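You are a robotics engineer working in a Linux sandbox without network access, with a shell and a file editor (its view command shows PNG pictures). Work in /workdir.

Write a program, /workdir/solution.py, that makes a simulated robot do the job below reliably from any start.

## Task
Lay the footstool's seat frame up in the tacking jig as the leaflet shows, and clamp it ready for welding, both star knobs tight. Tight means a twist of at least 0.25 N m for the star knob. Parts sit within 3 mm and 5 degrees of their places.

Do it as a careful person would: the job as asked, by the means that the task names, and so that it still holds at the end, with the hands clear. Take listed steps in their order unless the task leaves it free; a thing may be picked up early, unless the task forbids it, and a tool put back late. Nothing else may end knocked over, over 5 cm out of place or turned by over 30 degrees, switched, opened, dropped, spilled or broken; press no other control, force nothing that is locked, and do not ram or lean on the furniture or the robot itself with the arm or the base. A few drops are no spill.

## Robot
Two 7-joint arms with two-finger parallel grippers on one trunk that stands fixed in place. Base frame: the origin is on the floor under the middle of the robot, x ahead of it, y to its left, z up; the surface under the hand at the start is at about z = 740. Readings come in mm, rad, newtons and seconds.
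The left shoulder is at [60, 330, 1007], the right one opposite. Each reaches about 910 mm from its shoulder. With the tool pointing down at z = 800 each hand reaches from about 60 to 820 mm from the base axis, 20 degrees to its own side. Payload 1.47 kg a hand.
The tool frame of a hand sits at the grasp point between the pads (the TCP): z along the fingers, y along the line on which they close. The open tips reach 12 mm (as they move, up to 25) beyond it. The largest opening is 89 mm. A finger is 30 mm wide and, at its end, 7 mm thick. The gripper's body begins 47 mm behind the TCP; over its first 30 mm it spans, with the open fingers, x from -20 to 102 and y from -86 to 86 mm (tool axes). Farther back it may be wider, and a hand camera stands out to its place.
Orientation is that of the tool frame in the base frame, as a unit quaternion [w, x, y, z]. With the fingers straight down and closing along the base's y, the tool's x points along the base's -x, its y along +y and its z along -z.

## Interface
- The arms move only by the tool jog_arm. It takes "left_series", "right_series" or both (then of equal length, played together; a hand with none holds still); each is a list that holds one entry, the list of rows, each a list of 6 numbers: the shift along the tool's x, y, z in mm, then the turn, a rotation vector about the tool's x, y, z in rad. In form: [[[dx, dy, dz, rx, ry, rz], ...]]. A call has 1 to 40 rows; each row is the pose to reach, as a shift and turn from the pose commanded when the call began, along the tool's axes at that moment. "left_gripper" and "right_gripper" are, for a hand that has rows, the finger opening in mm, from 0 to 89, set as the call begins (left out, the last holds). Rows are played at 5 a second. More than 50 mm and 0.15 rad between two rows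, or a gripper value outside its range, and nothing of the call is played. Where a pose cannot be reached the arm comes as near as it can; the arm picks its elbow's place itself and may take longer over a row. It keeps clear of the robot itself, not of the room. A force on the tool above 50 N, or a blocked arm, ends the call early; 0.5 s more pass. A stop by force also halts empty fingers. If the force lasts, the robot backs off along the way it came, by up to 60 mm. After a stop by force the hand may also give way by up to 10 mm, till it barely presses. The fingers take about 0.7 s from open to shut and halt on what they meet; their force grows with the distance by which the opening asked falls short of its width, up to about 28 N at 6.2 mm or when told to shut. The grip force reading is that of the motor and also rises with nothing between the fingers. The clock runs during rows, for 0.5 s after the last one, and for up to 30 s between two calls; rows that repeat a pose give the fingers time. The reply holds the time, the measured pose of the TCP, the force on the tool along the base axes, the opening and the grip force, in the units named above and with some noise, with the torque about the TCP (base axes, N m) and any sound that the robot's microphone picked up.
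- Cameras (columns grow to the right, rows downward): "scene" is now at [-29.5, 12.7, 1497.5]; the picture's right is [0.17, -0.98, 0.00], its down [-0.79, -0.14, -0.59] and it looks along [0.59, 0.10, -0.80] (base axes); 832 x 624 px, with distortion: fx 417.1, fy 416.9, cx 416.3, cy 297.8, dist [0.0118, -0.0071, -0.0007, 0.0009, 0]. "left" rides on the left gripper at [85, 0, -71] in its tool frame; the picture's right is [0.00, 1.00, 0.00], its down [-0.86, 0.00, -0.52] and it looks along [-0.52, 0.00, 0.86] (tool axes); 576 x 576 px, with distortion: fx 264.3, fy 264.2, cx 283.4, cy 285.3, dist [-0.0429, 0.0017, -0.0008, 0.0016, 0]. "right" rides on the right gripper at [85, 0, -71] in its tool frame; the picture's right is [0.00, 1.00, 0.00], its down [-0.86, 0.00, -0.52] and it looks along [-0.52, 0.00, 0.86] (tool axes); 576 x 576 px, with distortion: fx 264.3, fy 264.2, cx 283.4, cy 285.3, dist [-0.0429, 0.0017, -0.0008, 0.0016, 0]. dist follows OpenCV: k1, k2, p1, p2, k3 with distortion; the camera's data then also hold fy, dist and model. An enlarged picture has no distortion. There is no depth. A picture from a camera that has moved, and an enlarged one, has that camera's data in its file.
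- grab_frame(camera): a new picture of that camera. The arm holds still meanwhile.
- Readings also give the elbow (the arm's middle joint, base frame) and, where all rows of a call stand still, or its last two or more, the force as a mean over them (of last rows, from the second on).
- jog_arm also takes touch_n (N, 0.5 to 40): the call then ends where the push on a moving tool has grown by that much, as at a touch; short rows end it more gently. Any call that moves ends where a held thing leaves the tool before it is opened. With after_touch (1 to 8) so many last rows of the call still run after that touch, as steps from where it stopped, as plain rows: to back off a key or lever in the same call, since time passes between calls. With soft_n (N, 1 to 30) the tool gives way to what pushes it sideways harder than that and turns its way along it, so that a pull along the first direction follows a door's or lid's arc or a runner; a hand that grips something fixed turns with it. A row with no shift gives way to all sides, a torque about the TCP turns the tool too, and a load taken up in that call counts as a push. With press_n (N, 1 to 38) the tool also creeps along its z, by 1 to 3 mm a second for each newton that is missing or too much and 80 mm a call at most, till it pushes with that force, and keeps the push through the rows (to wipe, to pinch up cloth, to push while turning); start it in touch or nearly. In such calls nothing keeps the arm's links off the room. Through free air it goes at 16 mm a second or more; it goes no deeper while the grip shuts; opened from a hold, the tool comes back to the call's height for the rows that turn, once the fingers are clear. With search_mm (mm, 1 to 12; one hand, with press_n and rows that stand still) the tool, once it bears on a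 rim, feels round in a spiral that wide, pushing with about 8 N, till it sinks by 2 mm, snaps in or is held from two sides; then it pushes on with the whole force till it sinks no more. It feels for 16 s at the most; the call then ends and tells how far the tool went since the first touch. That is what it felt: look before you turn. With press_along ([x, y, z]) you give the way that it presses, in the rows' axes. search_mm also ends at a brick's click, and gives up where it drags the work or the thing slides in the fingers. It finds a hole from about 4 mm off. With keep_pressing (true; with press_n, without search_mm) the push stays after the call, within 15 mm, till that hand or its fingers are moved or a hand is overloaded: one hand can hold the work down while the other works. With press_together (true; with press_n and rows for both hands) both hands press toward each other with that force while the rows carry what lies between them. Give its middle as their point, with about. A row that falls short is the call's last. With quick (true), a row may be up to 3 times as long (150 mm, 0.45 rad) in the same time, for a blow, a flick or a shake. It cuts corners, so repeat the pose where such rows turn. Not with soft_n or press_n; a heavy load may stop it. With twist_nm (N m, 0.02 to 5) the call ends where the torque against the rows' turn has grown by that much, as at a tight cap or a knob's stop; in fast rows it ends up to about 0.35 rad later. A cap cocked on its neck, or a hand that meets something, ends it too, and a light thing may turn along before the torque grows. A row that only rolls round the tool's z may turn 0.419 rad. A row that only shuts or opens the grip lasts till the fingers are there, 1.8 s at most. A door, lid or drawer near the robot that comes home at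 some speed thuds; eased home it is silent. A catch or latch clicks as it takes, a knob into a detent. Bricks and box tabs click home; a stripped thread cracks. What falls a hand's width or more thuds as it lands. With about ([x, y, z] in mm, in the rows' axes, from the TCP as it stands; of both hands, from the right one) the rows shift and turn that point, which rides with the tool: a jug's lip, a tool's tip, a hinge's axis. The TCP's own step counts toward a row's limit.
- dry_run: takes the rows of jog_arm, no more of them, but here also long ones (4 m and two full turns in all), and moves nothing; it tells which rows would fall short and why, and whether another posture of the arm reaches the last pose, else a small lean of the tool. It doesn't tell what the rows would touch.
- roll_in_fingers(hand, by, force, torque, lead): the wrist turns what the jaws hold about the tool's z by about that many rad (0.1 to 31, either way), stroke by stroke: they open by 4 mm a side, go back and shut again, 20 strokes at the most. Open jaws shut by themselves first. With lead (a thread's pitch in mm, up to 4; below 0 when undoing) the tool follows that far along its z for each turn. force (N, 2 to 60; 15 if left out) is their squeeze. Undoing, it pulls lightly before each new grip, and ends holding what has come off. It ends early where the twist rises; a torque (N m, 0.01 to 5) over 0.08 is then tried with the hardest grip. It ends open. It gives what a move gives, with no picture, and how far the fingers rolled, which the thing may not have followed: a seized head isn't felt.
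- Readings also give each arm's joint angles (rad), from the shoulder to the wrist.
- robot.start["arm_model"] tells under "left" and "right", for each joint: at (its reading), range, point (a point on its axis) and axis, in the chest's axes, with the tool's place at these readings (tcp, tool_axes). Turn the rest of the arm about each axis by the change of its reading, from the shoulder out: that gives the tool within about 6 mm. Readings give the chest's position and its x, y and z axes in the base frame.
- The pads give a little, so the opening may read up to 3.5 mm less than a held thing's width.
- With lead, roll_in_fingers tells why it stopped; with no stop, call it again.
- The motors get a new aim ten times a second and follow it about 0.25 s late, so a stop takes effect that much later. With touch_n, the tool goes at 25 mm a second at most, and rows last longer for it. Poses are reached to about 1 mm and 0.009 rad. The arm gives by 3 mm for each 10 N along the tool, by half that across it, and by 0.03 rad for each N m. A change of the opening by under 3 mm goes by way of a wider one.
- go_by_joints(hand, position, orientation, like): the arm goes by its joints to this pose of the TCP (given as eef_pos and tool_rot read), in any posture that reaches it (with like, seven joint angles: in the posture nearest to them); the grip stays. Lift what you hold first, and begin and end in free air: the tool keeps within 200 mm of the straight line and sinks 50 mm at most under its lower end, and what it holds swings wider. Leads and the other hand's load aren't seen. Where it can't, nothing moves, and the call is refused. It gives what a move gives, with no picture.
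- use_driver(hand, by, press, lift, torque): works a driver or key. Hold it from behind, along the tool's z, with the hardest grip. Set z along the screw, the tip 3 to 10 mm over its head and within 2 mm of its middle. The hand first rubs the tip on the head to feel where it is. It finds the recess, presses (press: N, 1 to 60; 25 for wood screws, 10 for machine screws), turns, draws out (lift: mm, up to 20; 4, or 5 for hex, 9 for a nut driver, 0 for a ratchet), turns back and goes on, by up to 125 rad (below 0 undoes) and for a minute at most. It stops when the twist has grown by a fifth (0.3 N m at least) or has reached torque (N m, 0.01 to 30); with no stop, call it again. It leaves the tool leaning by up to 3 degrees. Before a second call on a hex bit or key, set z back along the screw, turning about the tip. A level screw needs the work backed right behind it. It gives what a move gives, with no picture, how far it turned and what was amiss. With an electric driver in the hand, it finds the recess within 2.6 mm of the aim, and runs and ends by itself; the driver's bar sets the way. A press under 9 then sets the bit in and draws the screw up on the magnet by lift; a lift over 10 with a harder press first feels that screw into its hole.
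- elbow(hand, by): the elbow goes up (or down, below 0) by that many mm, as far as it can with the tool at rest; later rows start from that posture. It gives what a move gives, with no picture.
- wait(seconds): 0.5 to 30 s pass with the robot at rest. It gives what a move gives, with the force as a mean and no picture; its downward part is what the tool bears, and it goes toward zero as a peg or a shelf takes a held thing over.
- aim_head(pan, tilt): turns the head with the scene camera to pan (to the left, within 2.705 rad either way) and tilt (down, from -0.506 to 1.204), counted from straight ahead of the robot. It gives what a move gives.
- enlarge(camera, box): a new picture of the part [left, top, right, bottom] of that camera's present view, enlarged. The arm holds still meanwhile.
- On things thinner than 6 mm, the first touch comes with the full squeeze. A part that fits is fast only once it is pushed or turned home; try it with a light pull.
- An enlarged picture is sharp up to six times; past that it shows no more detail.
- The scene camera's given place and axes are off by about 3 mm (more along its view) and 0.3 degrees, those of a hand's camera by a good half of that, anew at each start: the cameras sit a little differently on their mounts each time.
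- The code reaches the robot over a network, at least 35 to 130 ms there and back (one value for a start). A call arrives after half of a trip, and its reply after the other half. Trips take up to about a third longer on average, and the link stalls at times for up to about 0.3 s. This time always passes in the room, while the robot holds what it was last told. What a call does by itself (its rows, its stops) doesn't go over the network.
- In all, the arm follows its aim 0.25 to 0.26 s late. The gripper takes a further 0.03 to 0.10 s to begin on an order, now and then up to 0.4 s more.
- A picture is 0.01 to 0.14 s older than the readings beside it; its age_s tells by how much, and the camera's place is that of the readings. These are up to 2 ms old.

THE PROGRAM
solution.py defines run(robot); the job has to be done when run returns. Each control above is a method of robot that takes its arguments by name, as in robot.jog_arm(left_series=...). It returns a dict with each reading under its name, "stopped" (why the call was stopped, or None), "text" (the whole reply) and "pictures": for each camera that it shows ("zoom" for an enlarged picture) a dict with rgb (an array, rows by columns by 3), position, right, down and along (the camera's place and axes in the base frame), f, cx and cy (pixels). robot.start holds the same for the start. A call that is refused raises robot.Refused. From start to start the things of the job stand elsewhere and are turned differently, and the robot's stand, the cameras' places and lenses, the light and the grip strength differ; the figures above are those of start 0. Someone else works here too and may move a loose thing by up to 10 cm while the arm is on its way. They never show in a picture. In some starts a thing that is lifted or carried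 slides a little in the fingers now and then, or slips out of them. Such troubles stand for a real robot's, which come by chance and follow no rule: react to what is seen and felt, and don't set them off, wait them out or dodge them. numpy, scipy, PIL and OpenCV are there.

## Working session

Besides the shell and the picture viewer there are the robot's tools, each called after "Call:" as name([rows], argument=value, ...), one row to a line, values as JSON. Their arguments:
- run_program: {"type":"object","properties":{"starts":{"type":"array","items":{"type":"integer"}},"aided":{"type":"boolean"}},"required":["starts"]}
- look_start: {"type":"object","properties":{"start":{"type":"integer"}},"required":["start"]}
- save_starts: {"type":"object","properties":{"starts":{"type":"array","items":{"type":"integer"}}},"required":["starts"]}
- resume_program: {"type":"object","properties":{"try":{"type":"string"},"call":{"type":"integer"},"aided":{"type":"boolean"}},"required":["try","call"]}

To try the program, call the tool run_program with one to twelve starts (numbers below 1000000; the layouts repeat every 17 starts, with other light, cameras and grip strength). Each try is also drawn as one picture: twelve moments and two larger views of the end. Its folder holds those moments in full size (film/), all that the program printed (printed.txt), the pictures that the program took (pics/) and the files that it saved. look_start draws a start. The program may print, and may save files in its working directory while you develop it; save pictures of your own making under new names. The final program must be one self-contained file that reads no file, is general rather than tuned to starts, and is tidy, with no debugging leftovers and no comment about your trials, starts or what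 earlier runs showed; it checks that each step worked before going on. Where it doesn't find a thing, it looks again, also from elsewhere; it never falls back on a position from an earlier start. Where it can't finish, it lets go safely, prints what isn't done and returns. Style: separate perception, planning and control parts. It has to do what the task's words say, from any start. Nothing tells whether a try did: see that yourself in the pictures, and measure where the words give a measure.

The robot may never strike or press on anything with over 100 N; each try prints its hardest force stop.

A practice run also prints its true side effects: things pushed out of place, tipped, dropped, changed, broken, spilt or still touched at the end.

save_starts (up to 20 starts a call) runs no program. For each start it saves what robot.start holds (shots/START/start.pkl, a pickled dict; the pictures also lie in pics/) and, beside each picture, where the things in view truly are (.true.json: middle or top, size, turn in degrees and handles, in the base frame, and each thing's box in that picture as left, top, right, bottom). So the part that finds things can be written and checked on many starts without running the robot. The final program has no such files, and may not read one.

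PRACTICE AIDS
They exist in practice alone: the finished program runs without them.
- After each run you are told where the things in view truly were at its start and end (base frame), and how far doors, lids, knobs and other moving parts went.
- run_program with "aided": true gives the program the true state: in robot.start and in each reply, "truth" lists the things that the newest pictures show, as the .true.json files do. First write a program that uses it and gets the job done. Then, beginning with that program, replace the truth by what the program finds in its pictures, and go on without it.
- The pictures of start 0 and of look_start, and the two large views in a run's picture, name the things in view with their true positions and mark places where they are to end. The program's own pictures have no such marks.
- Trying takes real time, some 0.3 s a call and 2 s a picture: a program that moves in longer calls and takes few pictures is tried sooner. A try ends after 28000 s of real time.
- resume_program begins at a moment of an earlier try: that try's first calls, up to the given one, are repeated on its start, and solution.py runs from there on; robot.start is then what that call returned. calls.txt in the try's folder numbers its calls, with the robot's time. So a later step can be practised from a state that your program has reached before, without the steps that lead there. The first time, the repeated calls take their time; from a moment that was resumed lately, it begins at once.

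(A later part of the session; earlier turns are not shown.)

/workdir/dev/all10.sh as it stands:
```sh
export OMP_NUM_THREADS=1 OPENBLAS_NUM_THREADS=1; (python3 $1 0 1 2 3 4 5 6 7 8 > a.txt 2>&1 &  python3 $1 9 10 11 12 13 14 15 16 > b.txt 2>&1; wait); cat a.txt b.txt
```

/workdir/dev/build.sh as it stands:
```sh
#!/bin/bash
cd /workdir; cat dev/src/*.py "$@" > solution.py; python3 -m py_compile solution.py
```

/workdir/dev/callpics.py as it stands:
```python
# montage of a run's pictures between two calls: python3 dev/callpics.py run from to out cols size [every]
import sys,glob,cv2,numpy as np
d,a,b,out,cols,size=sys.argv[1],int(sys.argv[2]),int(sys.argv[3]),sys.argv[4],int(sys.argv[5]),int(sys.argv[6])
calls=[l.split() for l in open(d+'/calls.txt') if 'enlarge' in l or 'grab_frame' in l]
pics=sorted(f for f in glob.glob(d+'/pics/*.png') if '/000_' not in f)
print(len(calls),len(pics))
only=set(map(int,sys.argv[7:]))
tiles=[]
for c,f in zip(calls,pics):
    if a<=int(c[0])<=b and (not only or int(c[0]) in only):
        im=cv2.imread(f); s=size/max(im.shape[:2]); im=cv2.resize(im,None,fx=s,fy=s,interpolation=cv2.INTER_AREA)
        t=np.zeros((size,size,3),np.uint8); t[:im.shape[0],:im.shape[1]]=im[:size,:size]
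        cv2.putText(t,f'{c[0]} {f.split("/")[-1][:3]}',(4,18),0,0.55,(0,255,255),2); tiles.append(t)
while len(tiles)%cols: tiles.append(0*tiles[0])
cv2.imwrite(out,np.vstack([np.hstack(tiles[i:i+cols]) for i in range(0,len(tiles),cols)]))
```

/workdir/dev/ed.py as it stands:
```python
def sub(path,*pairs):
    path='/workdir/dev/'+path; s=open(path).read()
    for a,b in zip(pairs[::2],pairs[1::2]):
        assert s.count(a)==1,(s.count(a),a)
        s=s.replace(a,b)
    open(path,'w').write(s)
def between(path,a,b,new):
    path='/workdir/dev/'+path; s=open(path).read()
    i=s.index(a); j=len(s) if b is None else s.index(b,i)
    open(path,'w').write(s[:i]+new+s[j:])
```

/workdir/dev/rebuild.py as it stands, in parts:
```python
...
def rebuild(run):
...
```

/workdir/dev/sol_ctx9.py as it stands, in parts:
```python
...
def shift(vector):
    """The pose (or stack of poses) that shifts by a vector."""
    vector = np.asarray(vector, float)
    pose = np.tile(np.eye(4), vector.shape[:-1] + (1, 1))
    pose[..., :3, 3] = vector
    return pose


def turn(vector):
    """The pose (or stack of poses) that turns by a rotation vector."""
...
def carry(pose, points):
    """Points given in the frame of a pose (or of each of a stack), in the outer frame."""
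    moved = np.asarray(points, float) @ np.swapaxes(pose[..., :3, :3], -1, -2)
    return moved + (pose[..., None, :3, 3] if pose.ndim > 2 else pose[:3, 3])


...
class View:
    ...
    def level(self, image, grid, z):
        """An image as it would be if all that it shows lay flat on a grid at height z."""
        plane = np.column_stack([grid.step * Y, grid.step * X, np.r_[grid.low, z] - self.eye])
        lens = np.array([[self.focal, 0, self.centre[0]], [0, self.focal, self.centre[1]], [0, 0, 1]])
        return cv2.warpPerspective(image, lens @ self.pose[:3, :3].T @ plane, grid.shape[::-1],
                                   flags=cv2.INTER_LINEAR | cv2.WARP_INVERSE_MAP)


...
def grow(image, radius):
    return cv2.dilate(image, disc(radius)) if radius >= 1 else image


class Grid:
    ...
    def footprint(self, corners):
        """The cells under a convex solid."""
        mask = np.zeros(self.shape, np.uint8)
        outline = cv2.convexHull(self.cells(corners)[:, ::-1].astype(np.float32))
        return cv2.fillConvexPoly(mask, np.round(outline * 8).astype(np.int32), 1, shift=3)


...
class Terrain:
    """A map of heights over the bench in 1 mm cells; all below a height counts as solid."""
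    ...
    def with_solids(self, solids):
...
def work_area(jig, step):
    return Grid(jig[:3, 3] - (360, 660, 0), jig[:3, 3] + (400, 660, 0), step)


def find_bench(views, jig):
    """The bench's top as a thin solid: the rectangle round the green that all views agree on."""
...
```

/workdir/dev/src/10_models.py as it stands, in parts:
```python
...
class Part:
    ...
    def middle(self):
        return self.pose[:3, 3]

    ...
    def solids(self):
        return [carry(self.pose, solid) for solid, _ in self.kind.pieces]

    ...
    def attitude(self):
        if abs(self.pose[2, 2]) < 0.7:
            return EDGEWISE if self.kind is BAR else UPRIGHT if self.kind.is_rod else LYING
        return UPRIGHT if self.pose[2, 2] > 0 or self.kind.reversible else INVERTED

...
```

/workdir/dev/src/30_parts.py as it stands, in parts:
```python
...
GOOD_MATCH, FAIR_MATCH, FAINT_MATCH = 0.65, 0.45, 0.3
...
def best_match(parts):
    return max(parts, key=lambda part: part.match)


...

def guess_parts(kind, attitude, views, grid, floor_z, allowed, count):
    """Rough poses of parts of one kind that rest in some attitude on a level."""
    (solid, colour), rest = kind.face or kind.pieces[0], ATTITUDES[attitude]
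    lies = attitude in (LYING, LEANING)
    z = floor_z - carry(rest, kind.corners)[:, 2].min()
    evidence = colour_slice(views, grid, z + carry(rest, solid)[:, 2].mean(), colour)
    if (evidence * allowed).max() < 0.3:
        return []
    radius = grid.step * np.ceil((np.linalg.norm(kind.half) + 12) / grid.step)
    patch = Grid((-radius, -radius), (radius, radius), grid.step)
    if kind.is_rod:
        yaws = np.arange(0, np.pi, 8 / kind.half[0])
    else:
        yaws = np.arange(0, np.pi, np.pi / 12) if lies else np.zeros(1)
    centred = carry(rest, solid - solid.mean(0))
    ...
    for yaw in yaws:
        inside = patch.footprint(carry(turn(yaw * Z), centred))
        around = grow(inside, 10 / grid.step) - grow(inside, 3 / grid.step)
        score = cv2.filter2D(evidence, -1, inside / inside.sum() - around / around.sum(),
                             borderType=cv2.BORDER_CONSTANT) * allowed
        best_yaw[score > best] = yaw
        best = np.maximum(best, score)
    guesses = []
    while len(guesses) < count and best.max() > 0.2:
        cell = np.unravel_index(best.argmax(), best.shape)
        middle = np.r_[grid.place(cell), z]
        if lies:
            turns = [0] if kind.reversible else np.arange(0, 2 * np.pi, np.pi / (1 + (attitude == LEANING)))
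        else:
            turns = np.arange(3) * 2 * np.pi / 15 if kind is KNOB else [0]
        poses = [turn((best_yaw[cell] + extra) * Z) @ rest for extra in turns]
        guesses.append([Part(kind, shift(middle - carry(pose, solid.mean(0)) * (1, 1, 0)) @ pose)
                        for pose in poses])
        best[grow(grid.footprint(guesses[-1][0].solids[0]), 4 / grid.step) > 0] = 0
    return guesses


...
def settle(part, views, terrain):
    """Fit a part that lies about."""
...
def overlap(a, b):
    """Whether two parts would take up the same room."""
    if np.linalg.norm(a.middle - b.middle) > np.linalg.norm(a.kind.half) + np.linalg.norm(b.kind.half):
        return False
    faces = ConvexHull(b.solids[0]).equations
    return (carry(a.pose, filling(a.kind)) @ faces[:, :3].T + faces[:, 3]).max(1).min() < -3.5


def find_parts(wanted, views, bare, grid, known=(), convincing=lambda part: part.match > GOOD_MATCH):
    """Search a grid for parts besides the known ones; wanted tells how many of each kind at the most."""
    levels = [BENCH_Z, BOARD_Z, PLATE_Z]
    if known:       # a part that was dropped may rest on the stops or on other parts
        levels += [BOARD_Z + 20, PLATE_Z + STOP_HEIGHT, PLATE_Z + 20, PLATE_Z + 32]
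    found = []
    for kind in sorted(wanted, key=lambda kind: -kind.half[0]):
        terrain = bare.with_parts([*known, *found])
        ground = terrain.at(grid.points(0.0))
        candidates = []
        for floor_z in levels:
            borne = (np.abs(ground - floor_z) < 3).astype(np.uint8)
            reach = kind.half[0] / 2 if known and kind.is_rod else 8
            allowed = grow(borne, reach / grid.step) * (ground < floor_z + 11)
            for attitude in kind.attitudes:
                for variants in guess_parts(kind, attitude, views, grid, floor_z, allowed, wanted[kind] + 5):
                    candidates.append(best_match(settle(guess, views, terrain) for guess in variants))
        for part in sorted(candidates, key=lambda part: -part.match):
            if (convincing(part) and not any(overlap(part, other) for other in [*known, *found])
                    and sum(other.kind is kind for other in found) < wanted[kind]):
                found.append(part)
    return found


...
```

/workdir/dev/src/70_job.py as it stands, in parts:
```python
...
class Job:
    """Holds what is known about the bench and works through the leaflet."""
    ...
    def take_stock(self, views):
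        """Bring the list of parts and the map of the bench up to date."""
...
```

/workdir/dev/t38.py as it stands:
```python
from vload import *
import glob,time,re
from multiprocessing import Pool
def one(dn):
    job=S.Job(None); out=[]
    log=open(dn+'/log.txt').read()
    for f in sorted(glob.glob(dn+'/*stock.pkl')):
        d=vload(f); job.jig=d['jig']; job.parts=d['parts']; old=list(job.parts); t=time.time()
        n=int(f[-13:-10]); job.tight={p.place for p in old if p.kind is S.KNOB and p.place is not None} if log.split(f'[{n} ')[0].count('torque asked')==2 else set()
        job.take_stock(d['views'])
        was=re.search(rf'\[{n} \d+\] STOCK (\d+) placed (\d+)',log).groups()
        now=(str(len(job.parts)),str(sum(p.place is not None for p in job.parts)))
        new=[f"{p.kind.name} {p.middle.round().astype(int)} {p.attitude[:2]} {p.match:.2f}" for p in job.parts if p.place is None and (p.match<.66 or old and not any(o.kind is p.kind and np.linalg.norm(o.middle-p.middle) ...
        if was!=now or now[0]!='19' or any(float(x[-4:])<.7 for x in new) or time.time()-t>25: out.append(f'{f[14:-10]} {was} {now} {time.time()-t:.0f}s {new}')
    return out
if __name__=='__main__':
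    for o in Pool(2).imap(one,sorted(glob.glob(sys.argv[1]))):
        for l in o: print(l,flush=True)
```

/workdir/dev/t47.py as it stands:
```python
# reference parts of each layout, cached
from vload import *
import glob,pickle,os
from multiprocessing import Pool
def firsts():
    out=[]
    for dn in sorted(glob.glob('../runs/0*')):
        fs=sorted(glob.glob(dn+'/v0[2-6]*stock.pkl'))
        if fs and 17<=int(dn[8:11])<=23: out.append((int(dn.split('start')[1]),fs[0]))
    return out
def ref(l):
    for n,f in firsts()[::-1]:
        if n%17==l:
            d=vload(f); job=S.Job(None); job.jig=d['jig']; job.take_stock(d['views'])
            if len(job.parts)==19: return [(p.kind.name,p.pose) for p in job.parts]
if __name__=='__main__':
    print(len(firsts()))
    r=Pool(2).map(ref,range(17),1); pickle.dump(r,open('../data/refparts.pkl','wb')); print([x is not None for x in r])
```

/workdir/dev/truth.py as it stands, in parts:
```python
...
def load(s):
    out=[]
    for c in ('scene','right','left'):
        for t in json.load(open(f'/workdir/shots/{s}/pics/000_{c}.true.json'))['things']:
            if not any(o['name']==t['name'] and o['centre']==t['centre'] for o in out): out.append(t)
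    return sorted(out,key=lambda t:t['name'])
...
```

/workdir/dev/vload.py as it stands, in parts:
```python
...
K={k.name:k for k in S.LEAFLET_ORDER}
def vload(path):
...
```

```bash
cd /workdir/dev && cp -r src old_src_ctx10 && python3 - <<'EOF'
from ed import *
sub('src/30_parts.py',
'''def guess_parts(kind, attitude, views, grid, floor_z, allowed, count):
    """Rough poses of parts of one kind that rest in some attitude on a level."""''',
'''def guess_parts(kind, attitude, views, grid, floor_z, allowed):
    """Spots where a part may rest on a level in some attitude, the best first: (score, rough poses)."""''',
'''    if (evidence * allowed).max() < 0.3:''','''    if (evidence * allowed).max() < 0.15:''',
'''    while len(guesses) < count and best.max() > 0.2:''','''    while len(guesses) < 25 and best.max() > 0.08:''',
'''        guesses.append([Part(kind, shift(middle - carry(pose, solid.mean(0)) * (1, 1, 0)) @ pose)
                        for pose in poses])
        best[grow(grid.footprint(guesses[-1][0].solids[0]), 4 / grid.step) > 0] = 0
''','''        variants = [Part(kind, shift(middle - carry(pose, solid.mean(0)) * (1, 1, 0)) @ pose)
                    for pose in poses]
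        guesses.append((best[cell], variants))
        best[grow(grid.footprint(variants[0].solids[0]), 4 / grid.step) > 0] = 0
''',
'''        candidates = []
        for floor_z in levels:''','''        likely, unlikely = [], []
        for floor_z in levels:''',
'''                for variants in guess_parts(kind, attitude, views, grid, floor_z, allowed, wanted[kind] + 5):
                    candidates.append(best_match(settle(guess, views, terrain) for guess in variants))
        for part in sorted(candidates, key=lambda part: -part.match):
            if (convincing(part) and not any(overlap(part, other) for other in [*known, *found])
                    and sum(other.kind is kind for other in found) < wanted[kind]):
                found.append(part)
    return found
''','''                for rank, guess in enumerate(guess_parts(kind, attitude, views, grid, floor_z, allowed)):
                    (likely if rank < wanted[kind] + 5 and guess[0] > 0.2 else unlikely).append(guess)
        # A part in the shade scores low; so if one is lacking, the unlikely spots get their turn.
        enough = len(found) + wanted[kind]
        for guesses in likely, sorted(unlikely, key=lambda guess: -guess[0])[:40]:
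            candidates = [best_match(settle(variant, views, terrain) for variant in variants)
                          for _, variants in guesses if len(found) < enough]
            for part in sorted(candidates, key=lambda part: -part.match):
                if (len(found) < enough and convincing(part)
                        and not any(overlap(part, other) for other in [*known, *found])):
                    found.append(part)
    return found
''')
EOF
grep -n "guess_parts" *.py src/*.py | cut -c1-110; cd .. && bash dev/build.sh && python3 dev/lint.py; cd dev; export OMP_NUM_THREADS=1 OPENBLAS_NUM_THREADS=1; time python3 t45.py
```

```text
final_candidate_1.py:836:def guess_parts(kind, attitude, views, grid, floor_z, allowed, count):
final_candidate_1.py:974:                for variants in guess_parts(kind, attitude, views, grid, floor_z, all
sol_ctx9.py:829:def guess_parts(kind, attitude, views, grid, floor_z, allowed, count):
sol_ctx9.py:946:                for variants in guess_parts(kind, attitude, views, grid, floor_z, allowed, wan
t23.py:10:    for v in S.guess_parts(S.LONG_TUBE,'upright',V,g,z,allowed,4):
t33.py:8:    x=S.guess_parts(S.SHORT_TUBE,'upright',V,S.work_area(jig,2.5),z,al,5)[0][0]
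t35.py:12:        print(z,a,[(x[0].middle.round().astype(int).tolist(),round(max(S.settle(y,V,ter).match for y
t46.py:10:    gs=S.guess_parts(S.THIN_TUBE,S.UPRIGHT,views,g,740.,allowed,8)
t48.py:6:src=inspect.getsource(S.guess_parts)
t48.py:10:    ns=dict(vars(S)); exec(s,ns); return ns['guess_parts']
src/30_parts.py:153:def guess_parts(kind, attitude, views, grid, floor_z, allowed):
src/30_parts.py:292:                for rank, guess in enumerate(guess_parts(kind, attitude, views, grid, floo
2371 lines; triple blank: 0
0.08824149395924397
0 19 0 [(array([ 523.9, -556.9,  747.5]), np.float32(0.94), array([-0., -0.,  1.]))] [np.float64(1.0), np.float64(1.0)] [[450.0, 550.0], [450.0, -578.0], [1090.0, -578.0], [1090.0, 550.0]]
1 19 6 [(array([ 523.9, -556.9,  747.5]), np.float32(0.97), array([-0., -0.,  1.]))] [np.float64(1.0), np.float64(1.0)] [[450.0, 550.0], [450.0, -578.0], [1090.0, -578.0], [1090.0, 550.0]]
2 19 10 [(array([ 523.9, -556.9,  747.5]), np.float32(0.97), array([-0., -0.,  1.]))] [np.float64(1.0), np.float64(1.0)] [[450.0, 550.0], [450.0, -578.0], [1090.0, -578.0], [1090.0, 550.0]]
3 19 10 [(array([ 523.9, -557.1,  747.5]), np.float32(0.97), array([-0., -0.,  1.]))] [np.float64(1.0), np.float64(1.0)] [[450.0, 550.0], [450.0, -578.0], [1090.0, -578.0], [1090.0, 550.0]]
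4 19 10 [(array([ 523.9, -556.9,  747.5]), np.float32(0.96), array([-0., -0.,  1.]))] [np.float64(1.0), np.float64(1.0)] [[450.0, 550.0], [450.0, -578.0], [1090.0, -578.0], [1090.0, 550.0]]
real	0m45.789s
user	0m45.986s
sys	0m1.091s
```

```bash
cd /workdir/dev && cat > t49.py <<'EOF'
# phantoms: look for one more of each kind than there is
from t47 import *
import time,inspect
REF=pickle.load(open('../data/refparts.pkl','rb'))
ns=dict(vars(S)); exec(inspect.getsource(S.find_parts).replace('[:40]','[:0]'),ns); shallow=ns['find_parts']
def one(a):
    n,f=a; d=vload(f); views=d['views']; job=S.Job(None); job.jig=jig=d['jig']
    job.parts=[S.Part(K[k],p) for k,p in REF[n%17]]; job.take_stock(views)
    grid=S.work_area(jig,1.); bare=S.Terrain(grid,np.zeros(grid.shape,np.float32)).with_solids([S.find_bench(views,jig)]+[S.carry(jig,s) for s in S.JIG_SOLIDS])
    out=[]; ts=[]
    for k in S.LEAFLET_ORDER:
        t=time.time(); r=S.find_parts({k:1},views,bare,S.work_area(jig,2.5),job.parts,job.is_convincing); ts.append(round(time.time()-t))
        if r:
            sh=shallow({k:1},views,bare,S.work_area(jig,2.5),job.parts,job.is_convincing)
            out.append(f"{k.name} {r[0].middle.round().astype(int)} {r[0].attitude[:2]} {r[0].match:.2f} {'old' if sh else 'NEW'}")
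    return f'{n} {len(job.parts)} {ts} {out}'
if __name__=='__main__':
    jobs=list({n%17:(n,f) for n,f in firsts()}.values())
    for l in Pool(2).imap(one,jobs): print(l,flush=True)
EOF
export OMP_NUM_THREADS=1 OPENBLAS_NUM_THREADS=1; time python3 t49.py
```

```text
86 19 [2, 11, 6, 4, 4, 3, 18] ['stop pin [351 297 757] ly 0.66 old', 'clamp bar [609 543 756] up 0.53 old', 'star knob [661 653 755] ly 0.50 old']
87 19 [6, 11, 5, 4, 3, 4, 27] []
105 19 [6, 9, 5, 4, 4, 4, 26] []
106 19 [7, 11, 7, 4, 4, 5, 18] ['short tube [191 499 749] up 0.48 NEW', 'star knob [512 554 755] ly 0.51 old']
110 19 [6, 10, 4, 4, 3, 3, 26] ['clamp bar [ 864 -251  756] up 0.54 old']
112 19 [6, 13, 4, 3, 4, 5, 29] ['thin tube [958 641 748] up 0.46 old']
115 19 [7, 10, 4, 5, 4, 3, 26] ['clamp bar [ 910 -394  756] up 0.48 old']
116 19 [6, 8, 5, 5, 3, 5, 24] ['leg socket [ 340 -152  746] ly 0.45 NEW']
91 19 [6, 10, 5, 5, 3, 5, 23] []
94 19 [5, 10, 3, 4, 3, 4, 24] []
97 19 [6, 10, 4, 3, 3, 4, 24] ['thin tube [589  31 777] up 0.47 old']
117 19 [5, 8, 5, 5, 3, 5, 26] ['star knob [802  17 755] ly 0.71 NEW']
118 19 [6, 9, 4, 5, 3, 4, 27] []
102 19 [5, 9, 4, 5, 3, 4, 23] []
107 19 [6, 9, 4, 2, 3, 4, 23] ['thin tube [541  82 774] up 0.45 old']
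109 19 [5, 10, 4, 4, 4, 5, 26] []
113 19 [6, 9, 5, 4, 3, 5, 24] []
real	8m55.986s
user	17m24.661s
sys	0m1.812s
```

```bash
cd /workdir/dev && python3 - <<'EOF'
from ed import *
sub('src/30_parts.py',
'''def find_parts(wanted,''','''def choose_parts(candidates, count, others):
    """The best of some candidates, so many at the most, that run into no other part."""
    chosen = []
    for part in sorted(candidates, key=lambda part: -part.match):
        if len(chosen) < count and not any(overlap(part, other) for other in [*others, *chosen]):
            chosen.append(part)
    return chosen


def find_parts(wanted,''',
'''        # A part in the shade scores low; so if one is lacking, the unlikely spots get their turn.
        enough = len(found) + wanted[kind]
        for guesses in likely, sorted(unlikely, key=lambda guess: -guess[0])[:40]:
            candidates = [best_match(settle(variant, views, terrain) for variant in variants)
                          for _, variants in guesses if len(found) < enough]
            for part in sorted(candidates, key=lambda part: -part.match):
                if (len(found) < enough and convincing(part)
                        and not any(overlap(part, other) for other in [*known, *found])):
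                    found.append(part)
''','''        # A part in the shade scores low; so unless all are clearly seen, the unlikely spots get their turn.
        candidates = []
        for guesses in likely, sorted(unlikely, key=lambda guess: -guess[0])[:40]:
            candidates += [best_match(settle(variant, views, terrain) for variant in variants)
                           for _, variants in guesses]
            chosen = choose_parts(filter(convincing, candidates), wanted[kind], [*known, *found])
            if sum(part.match > GOOD_MATCH for part in chosen) == wanted[kind]:
                break
        found += chosen
''')
EOF
cd .. && bash dev/build.sh && python3 dev/lint.py; sed -n '/^def choose_parts/,/^def relocate/p' solution.py; cd dev; export OMP_NUM_THREADS=1 OPENBLAS_NUM_THREADS=1; (python3 t45.py 2>&1 | cut -c1-90); time bash all10.sh t10.py 2>&1 | cut -c1-75
```

```text
2380 lines; triple blank: 0
def choose_parts(candidates, count, others):
    """The best of some candidates, so many at the most, that run into no other part."""
    chosen = []
    for part in sorted(candidates, key=lambda part: -part.match):
        if len(chosen) < count and not any(overlap(part, other) for other in [*others, *chosen]):
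            chosen.append(part)
    return chosen


def find_parts(wanted, views, bare, grid, known=(), convincing=lambda part: part.match > GOOD_MATCH):
    """Search a grid for parts besides the known ones; wanted tells how many of each kind at the most."""
    levels = [BENCH_Z, BOARD_Z, PLATE_Z]
    if known:       # a part that was dropped may rest on the stops or on other parts
        levels += [BOARD_Z + 20, PLATE_Z + STOP_HEIGHT, PLATE_Z + 20, PLATE_Z + 32]
    found = []
    for kind in sorted(wanted, key=lambda kind: -kind.half[0]):
        terrain = bare.with_parts([*known, *found])
        ground = terrain.at(grid.points(0.0))
        likely, unlikely = [], []
        for floor_z in levels:
            borne = (np.abs(ground - floor_z) < 3).astype(np.uint8)
            reach = kind.half[0] / 2 if known and kind.is_rod else 8
            allowed = grow(borne, reach / grid.step) * (ground < floor_z + 11)
            for attitude in kind.attitudes:
                for rank, guess in enumerate(guess_parts(kind, attitude, views, grid, floor_z, allowed)):
                    (likely if rank < wanted[kind] + 5 and guess[0] > 0.2 else unlikely).append(guess)
        # A part in the shade scores low; so unless all are clearly seen, the unlikely spots get their turn.
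        candidates = []
        for guesses in likely, sorted(unlikely, key=lambda guess: -guess[0])[:40]:
            candidates += [best_match(settle(variant, views, terrain) for variant in variants)
                           for _, variants in guesses]
            chosen = choose_parts(filter(convincing, candidates), wanted[kind], [*known, *found])
            if sum(part.match > GOOD_MATCH for part in chosen) == wanted[kind]:
                break
        found += chosen
    return found


def relocate(part, views, terrain):
0.08824149395924397
0 19 0 [(array([ 523.9, -556.9,  747.5]), np.float32(0.94), array([-0., -0.,  1.]))] [np.f
1 19 6 [(array([ 523.9, -556.9,  747.5]), np.float32(0.97), array([-0., -0.,  1.]))] [np.f
2 19 10 [(array([ 523.9, -556.9,  747.5]), np.float32(0.97), array([-0., -0.,  1.]))] [np.
3 19 10 [(array([ 523.9, -557.1,  747.5]), np.float32(0.97), array([-0., -0.,  1.]))] [np.
4 19 10 [(array([ 523.9, -556.9,  747.5]), np.float32(0.96), array([-0., -0.,  1.]))] [np.
0 19 24s n19 std [0.24 0.28 0.21] worst short tube 0.84 thin [np.float32(1.
1 19 29s n19 std [0.34 0.28 0.21] worst star knob 0.81 thin [np.float32(1.0
2 19 29s n19 std [0.43 0.36 0.24] worst leg socket 0.85 thin [np.float32(0.
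3 19 29s n19 std [0.64 0.35 0.4 ] worst short tube 0.83 thin [np.float32(1.
4 19 27s n19 std [0.54 0.47 0.18] worst leg socket 0.84 thin [np.float32(1.
   BAD thin tube [223.0, -387.0, 747.0] t0 [-0.1  1.5  0.5]
5 19 25s n19 std [0.17 0.18 0.22] worst leg socket 0.92 thin [np.float32(1.
6 19 24s n19 std [0.6  0.24 0.2 ] worst leg socket 0.74 thin [np.float32(1.
7 19 26s n19 std [0.21 0.24 0.19] worst leg socket 0.81 thin [np.float32(1.
8 19 24s n19 std [0.44 0.32 0.21] worst leg socket 0.93 thin [np.float32(1.
9 19 27s n19 std [0.3  0.32 0.21] worst star knob 0.90 thin [np.float32(1.0
10 19 28s n19 std [0.13 0.2  0.21] worst leg socket 0.83 thin [np.float32(1
11 19 29s n19 std [0.44 0.26 0.19] worst star knob 0.88 thin [np.float32(1.
12 19 25s n19 std [0.21 0.18 0.23] worst leg socket 0.87 thin [np.float32(1
13 19 27s n19 std [0.2  0.35 0.21] worst leg socket 0.89 thin [np.float32(1
14 19 22s n19 std [0.33 0.3  0.22] worst leg socket 0.87 thin [np.float32(1
15 19 24s n19 std [0.3  0.2  0.21] worst short tube 0.82 thin [np.float32(1
16 19 26s n19 std [0.42 0.21 0.21] worst leg socket 0.92 thin [np.float32(1
real	3m57.963s
user	7m21.790s
sys	0m1.364s
```

```bash
cd /workdir/dev; export OMP_NUM_THREADS=1 OPENBLAS_NUM_THREADS=1; sed -i 's/time.time()-t>25/time.time()-t>60/' t38.py; time python3 t38.py '../runs/02[23]*' 2>&1 | cut -c1-200 | grep -v "art113/v[56]\|art112/v[67]"
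```

```text
Still running in the background as job /tmp/bash_jobs.1000/e5b5fc5fef28 (pid 4939).
```

```bash
cat /tmp/bash_jobs.1000/e5b5fc5fef28/stdout; cd /workdir
for d in runs/029*; do [ $d != runs/029_start128 ] && rm -rf $d/pics; done; md5sum solution.py; cp solution.py dev/final_candidate_2.py
```

```text
art113/v417 ('18', '14') ('19', '14') 7s ['clamp bar [698 262 760] ed 0.98', 'thin tube [639 -11 776] up 0.85']
art113/v460 ('18', '15') ('19', '14') 8s ['clamp bar [698 262 760] ed 0.99', 'thin tube [639 -10 776] up 0.91']
art117/v214 ('19', '6') ('19', '6') 2s ['short tube [544 311 760] up 0.98', 'short tube [317 395 750] up 0.66']
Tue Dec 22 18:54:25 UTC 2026
01364ee18513a0b4fb25f4bb755f9719  solution.py
```

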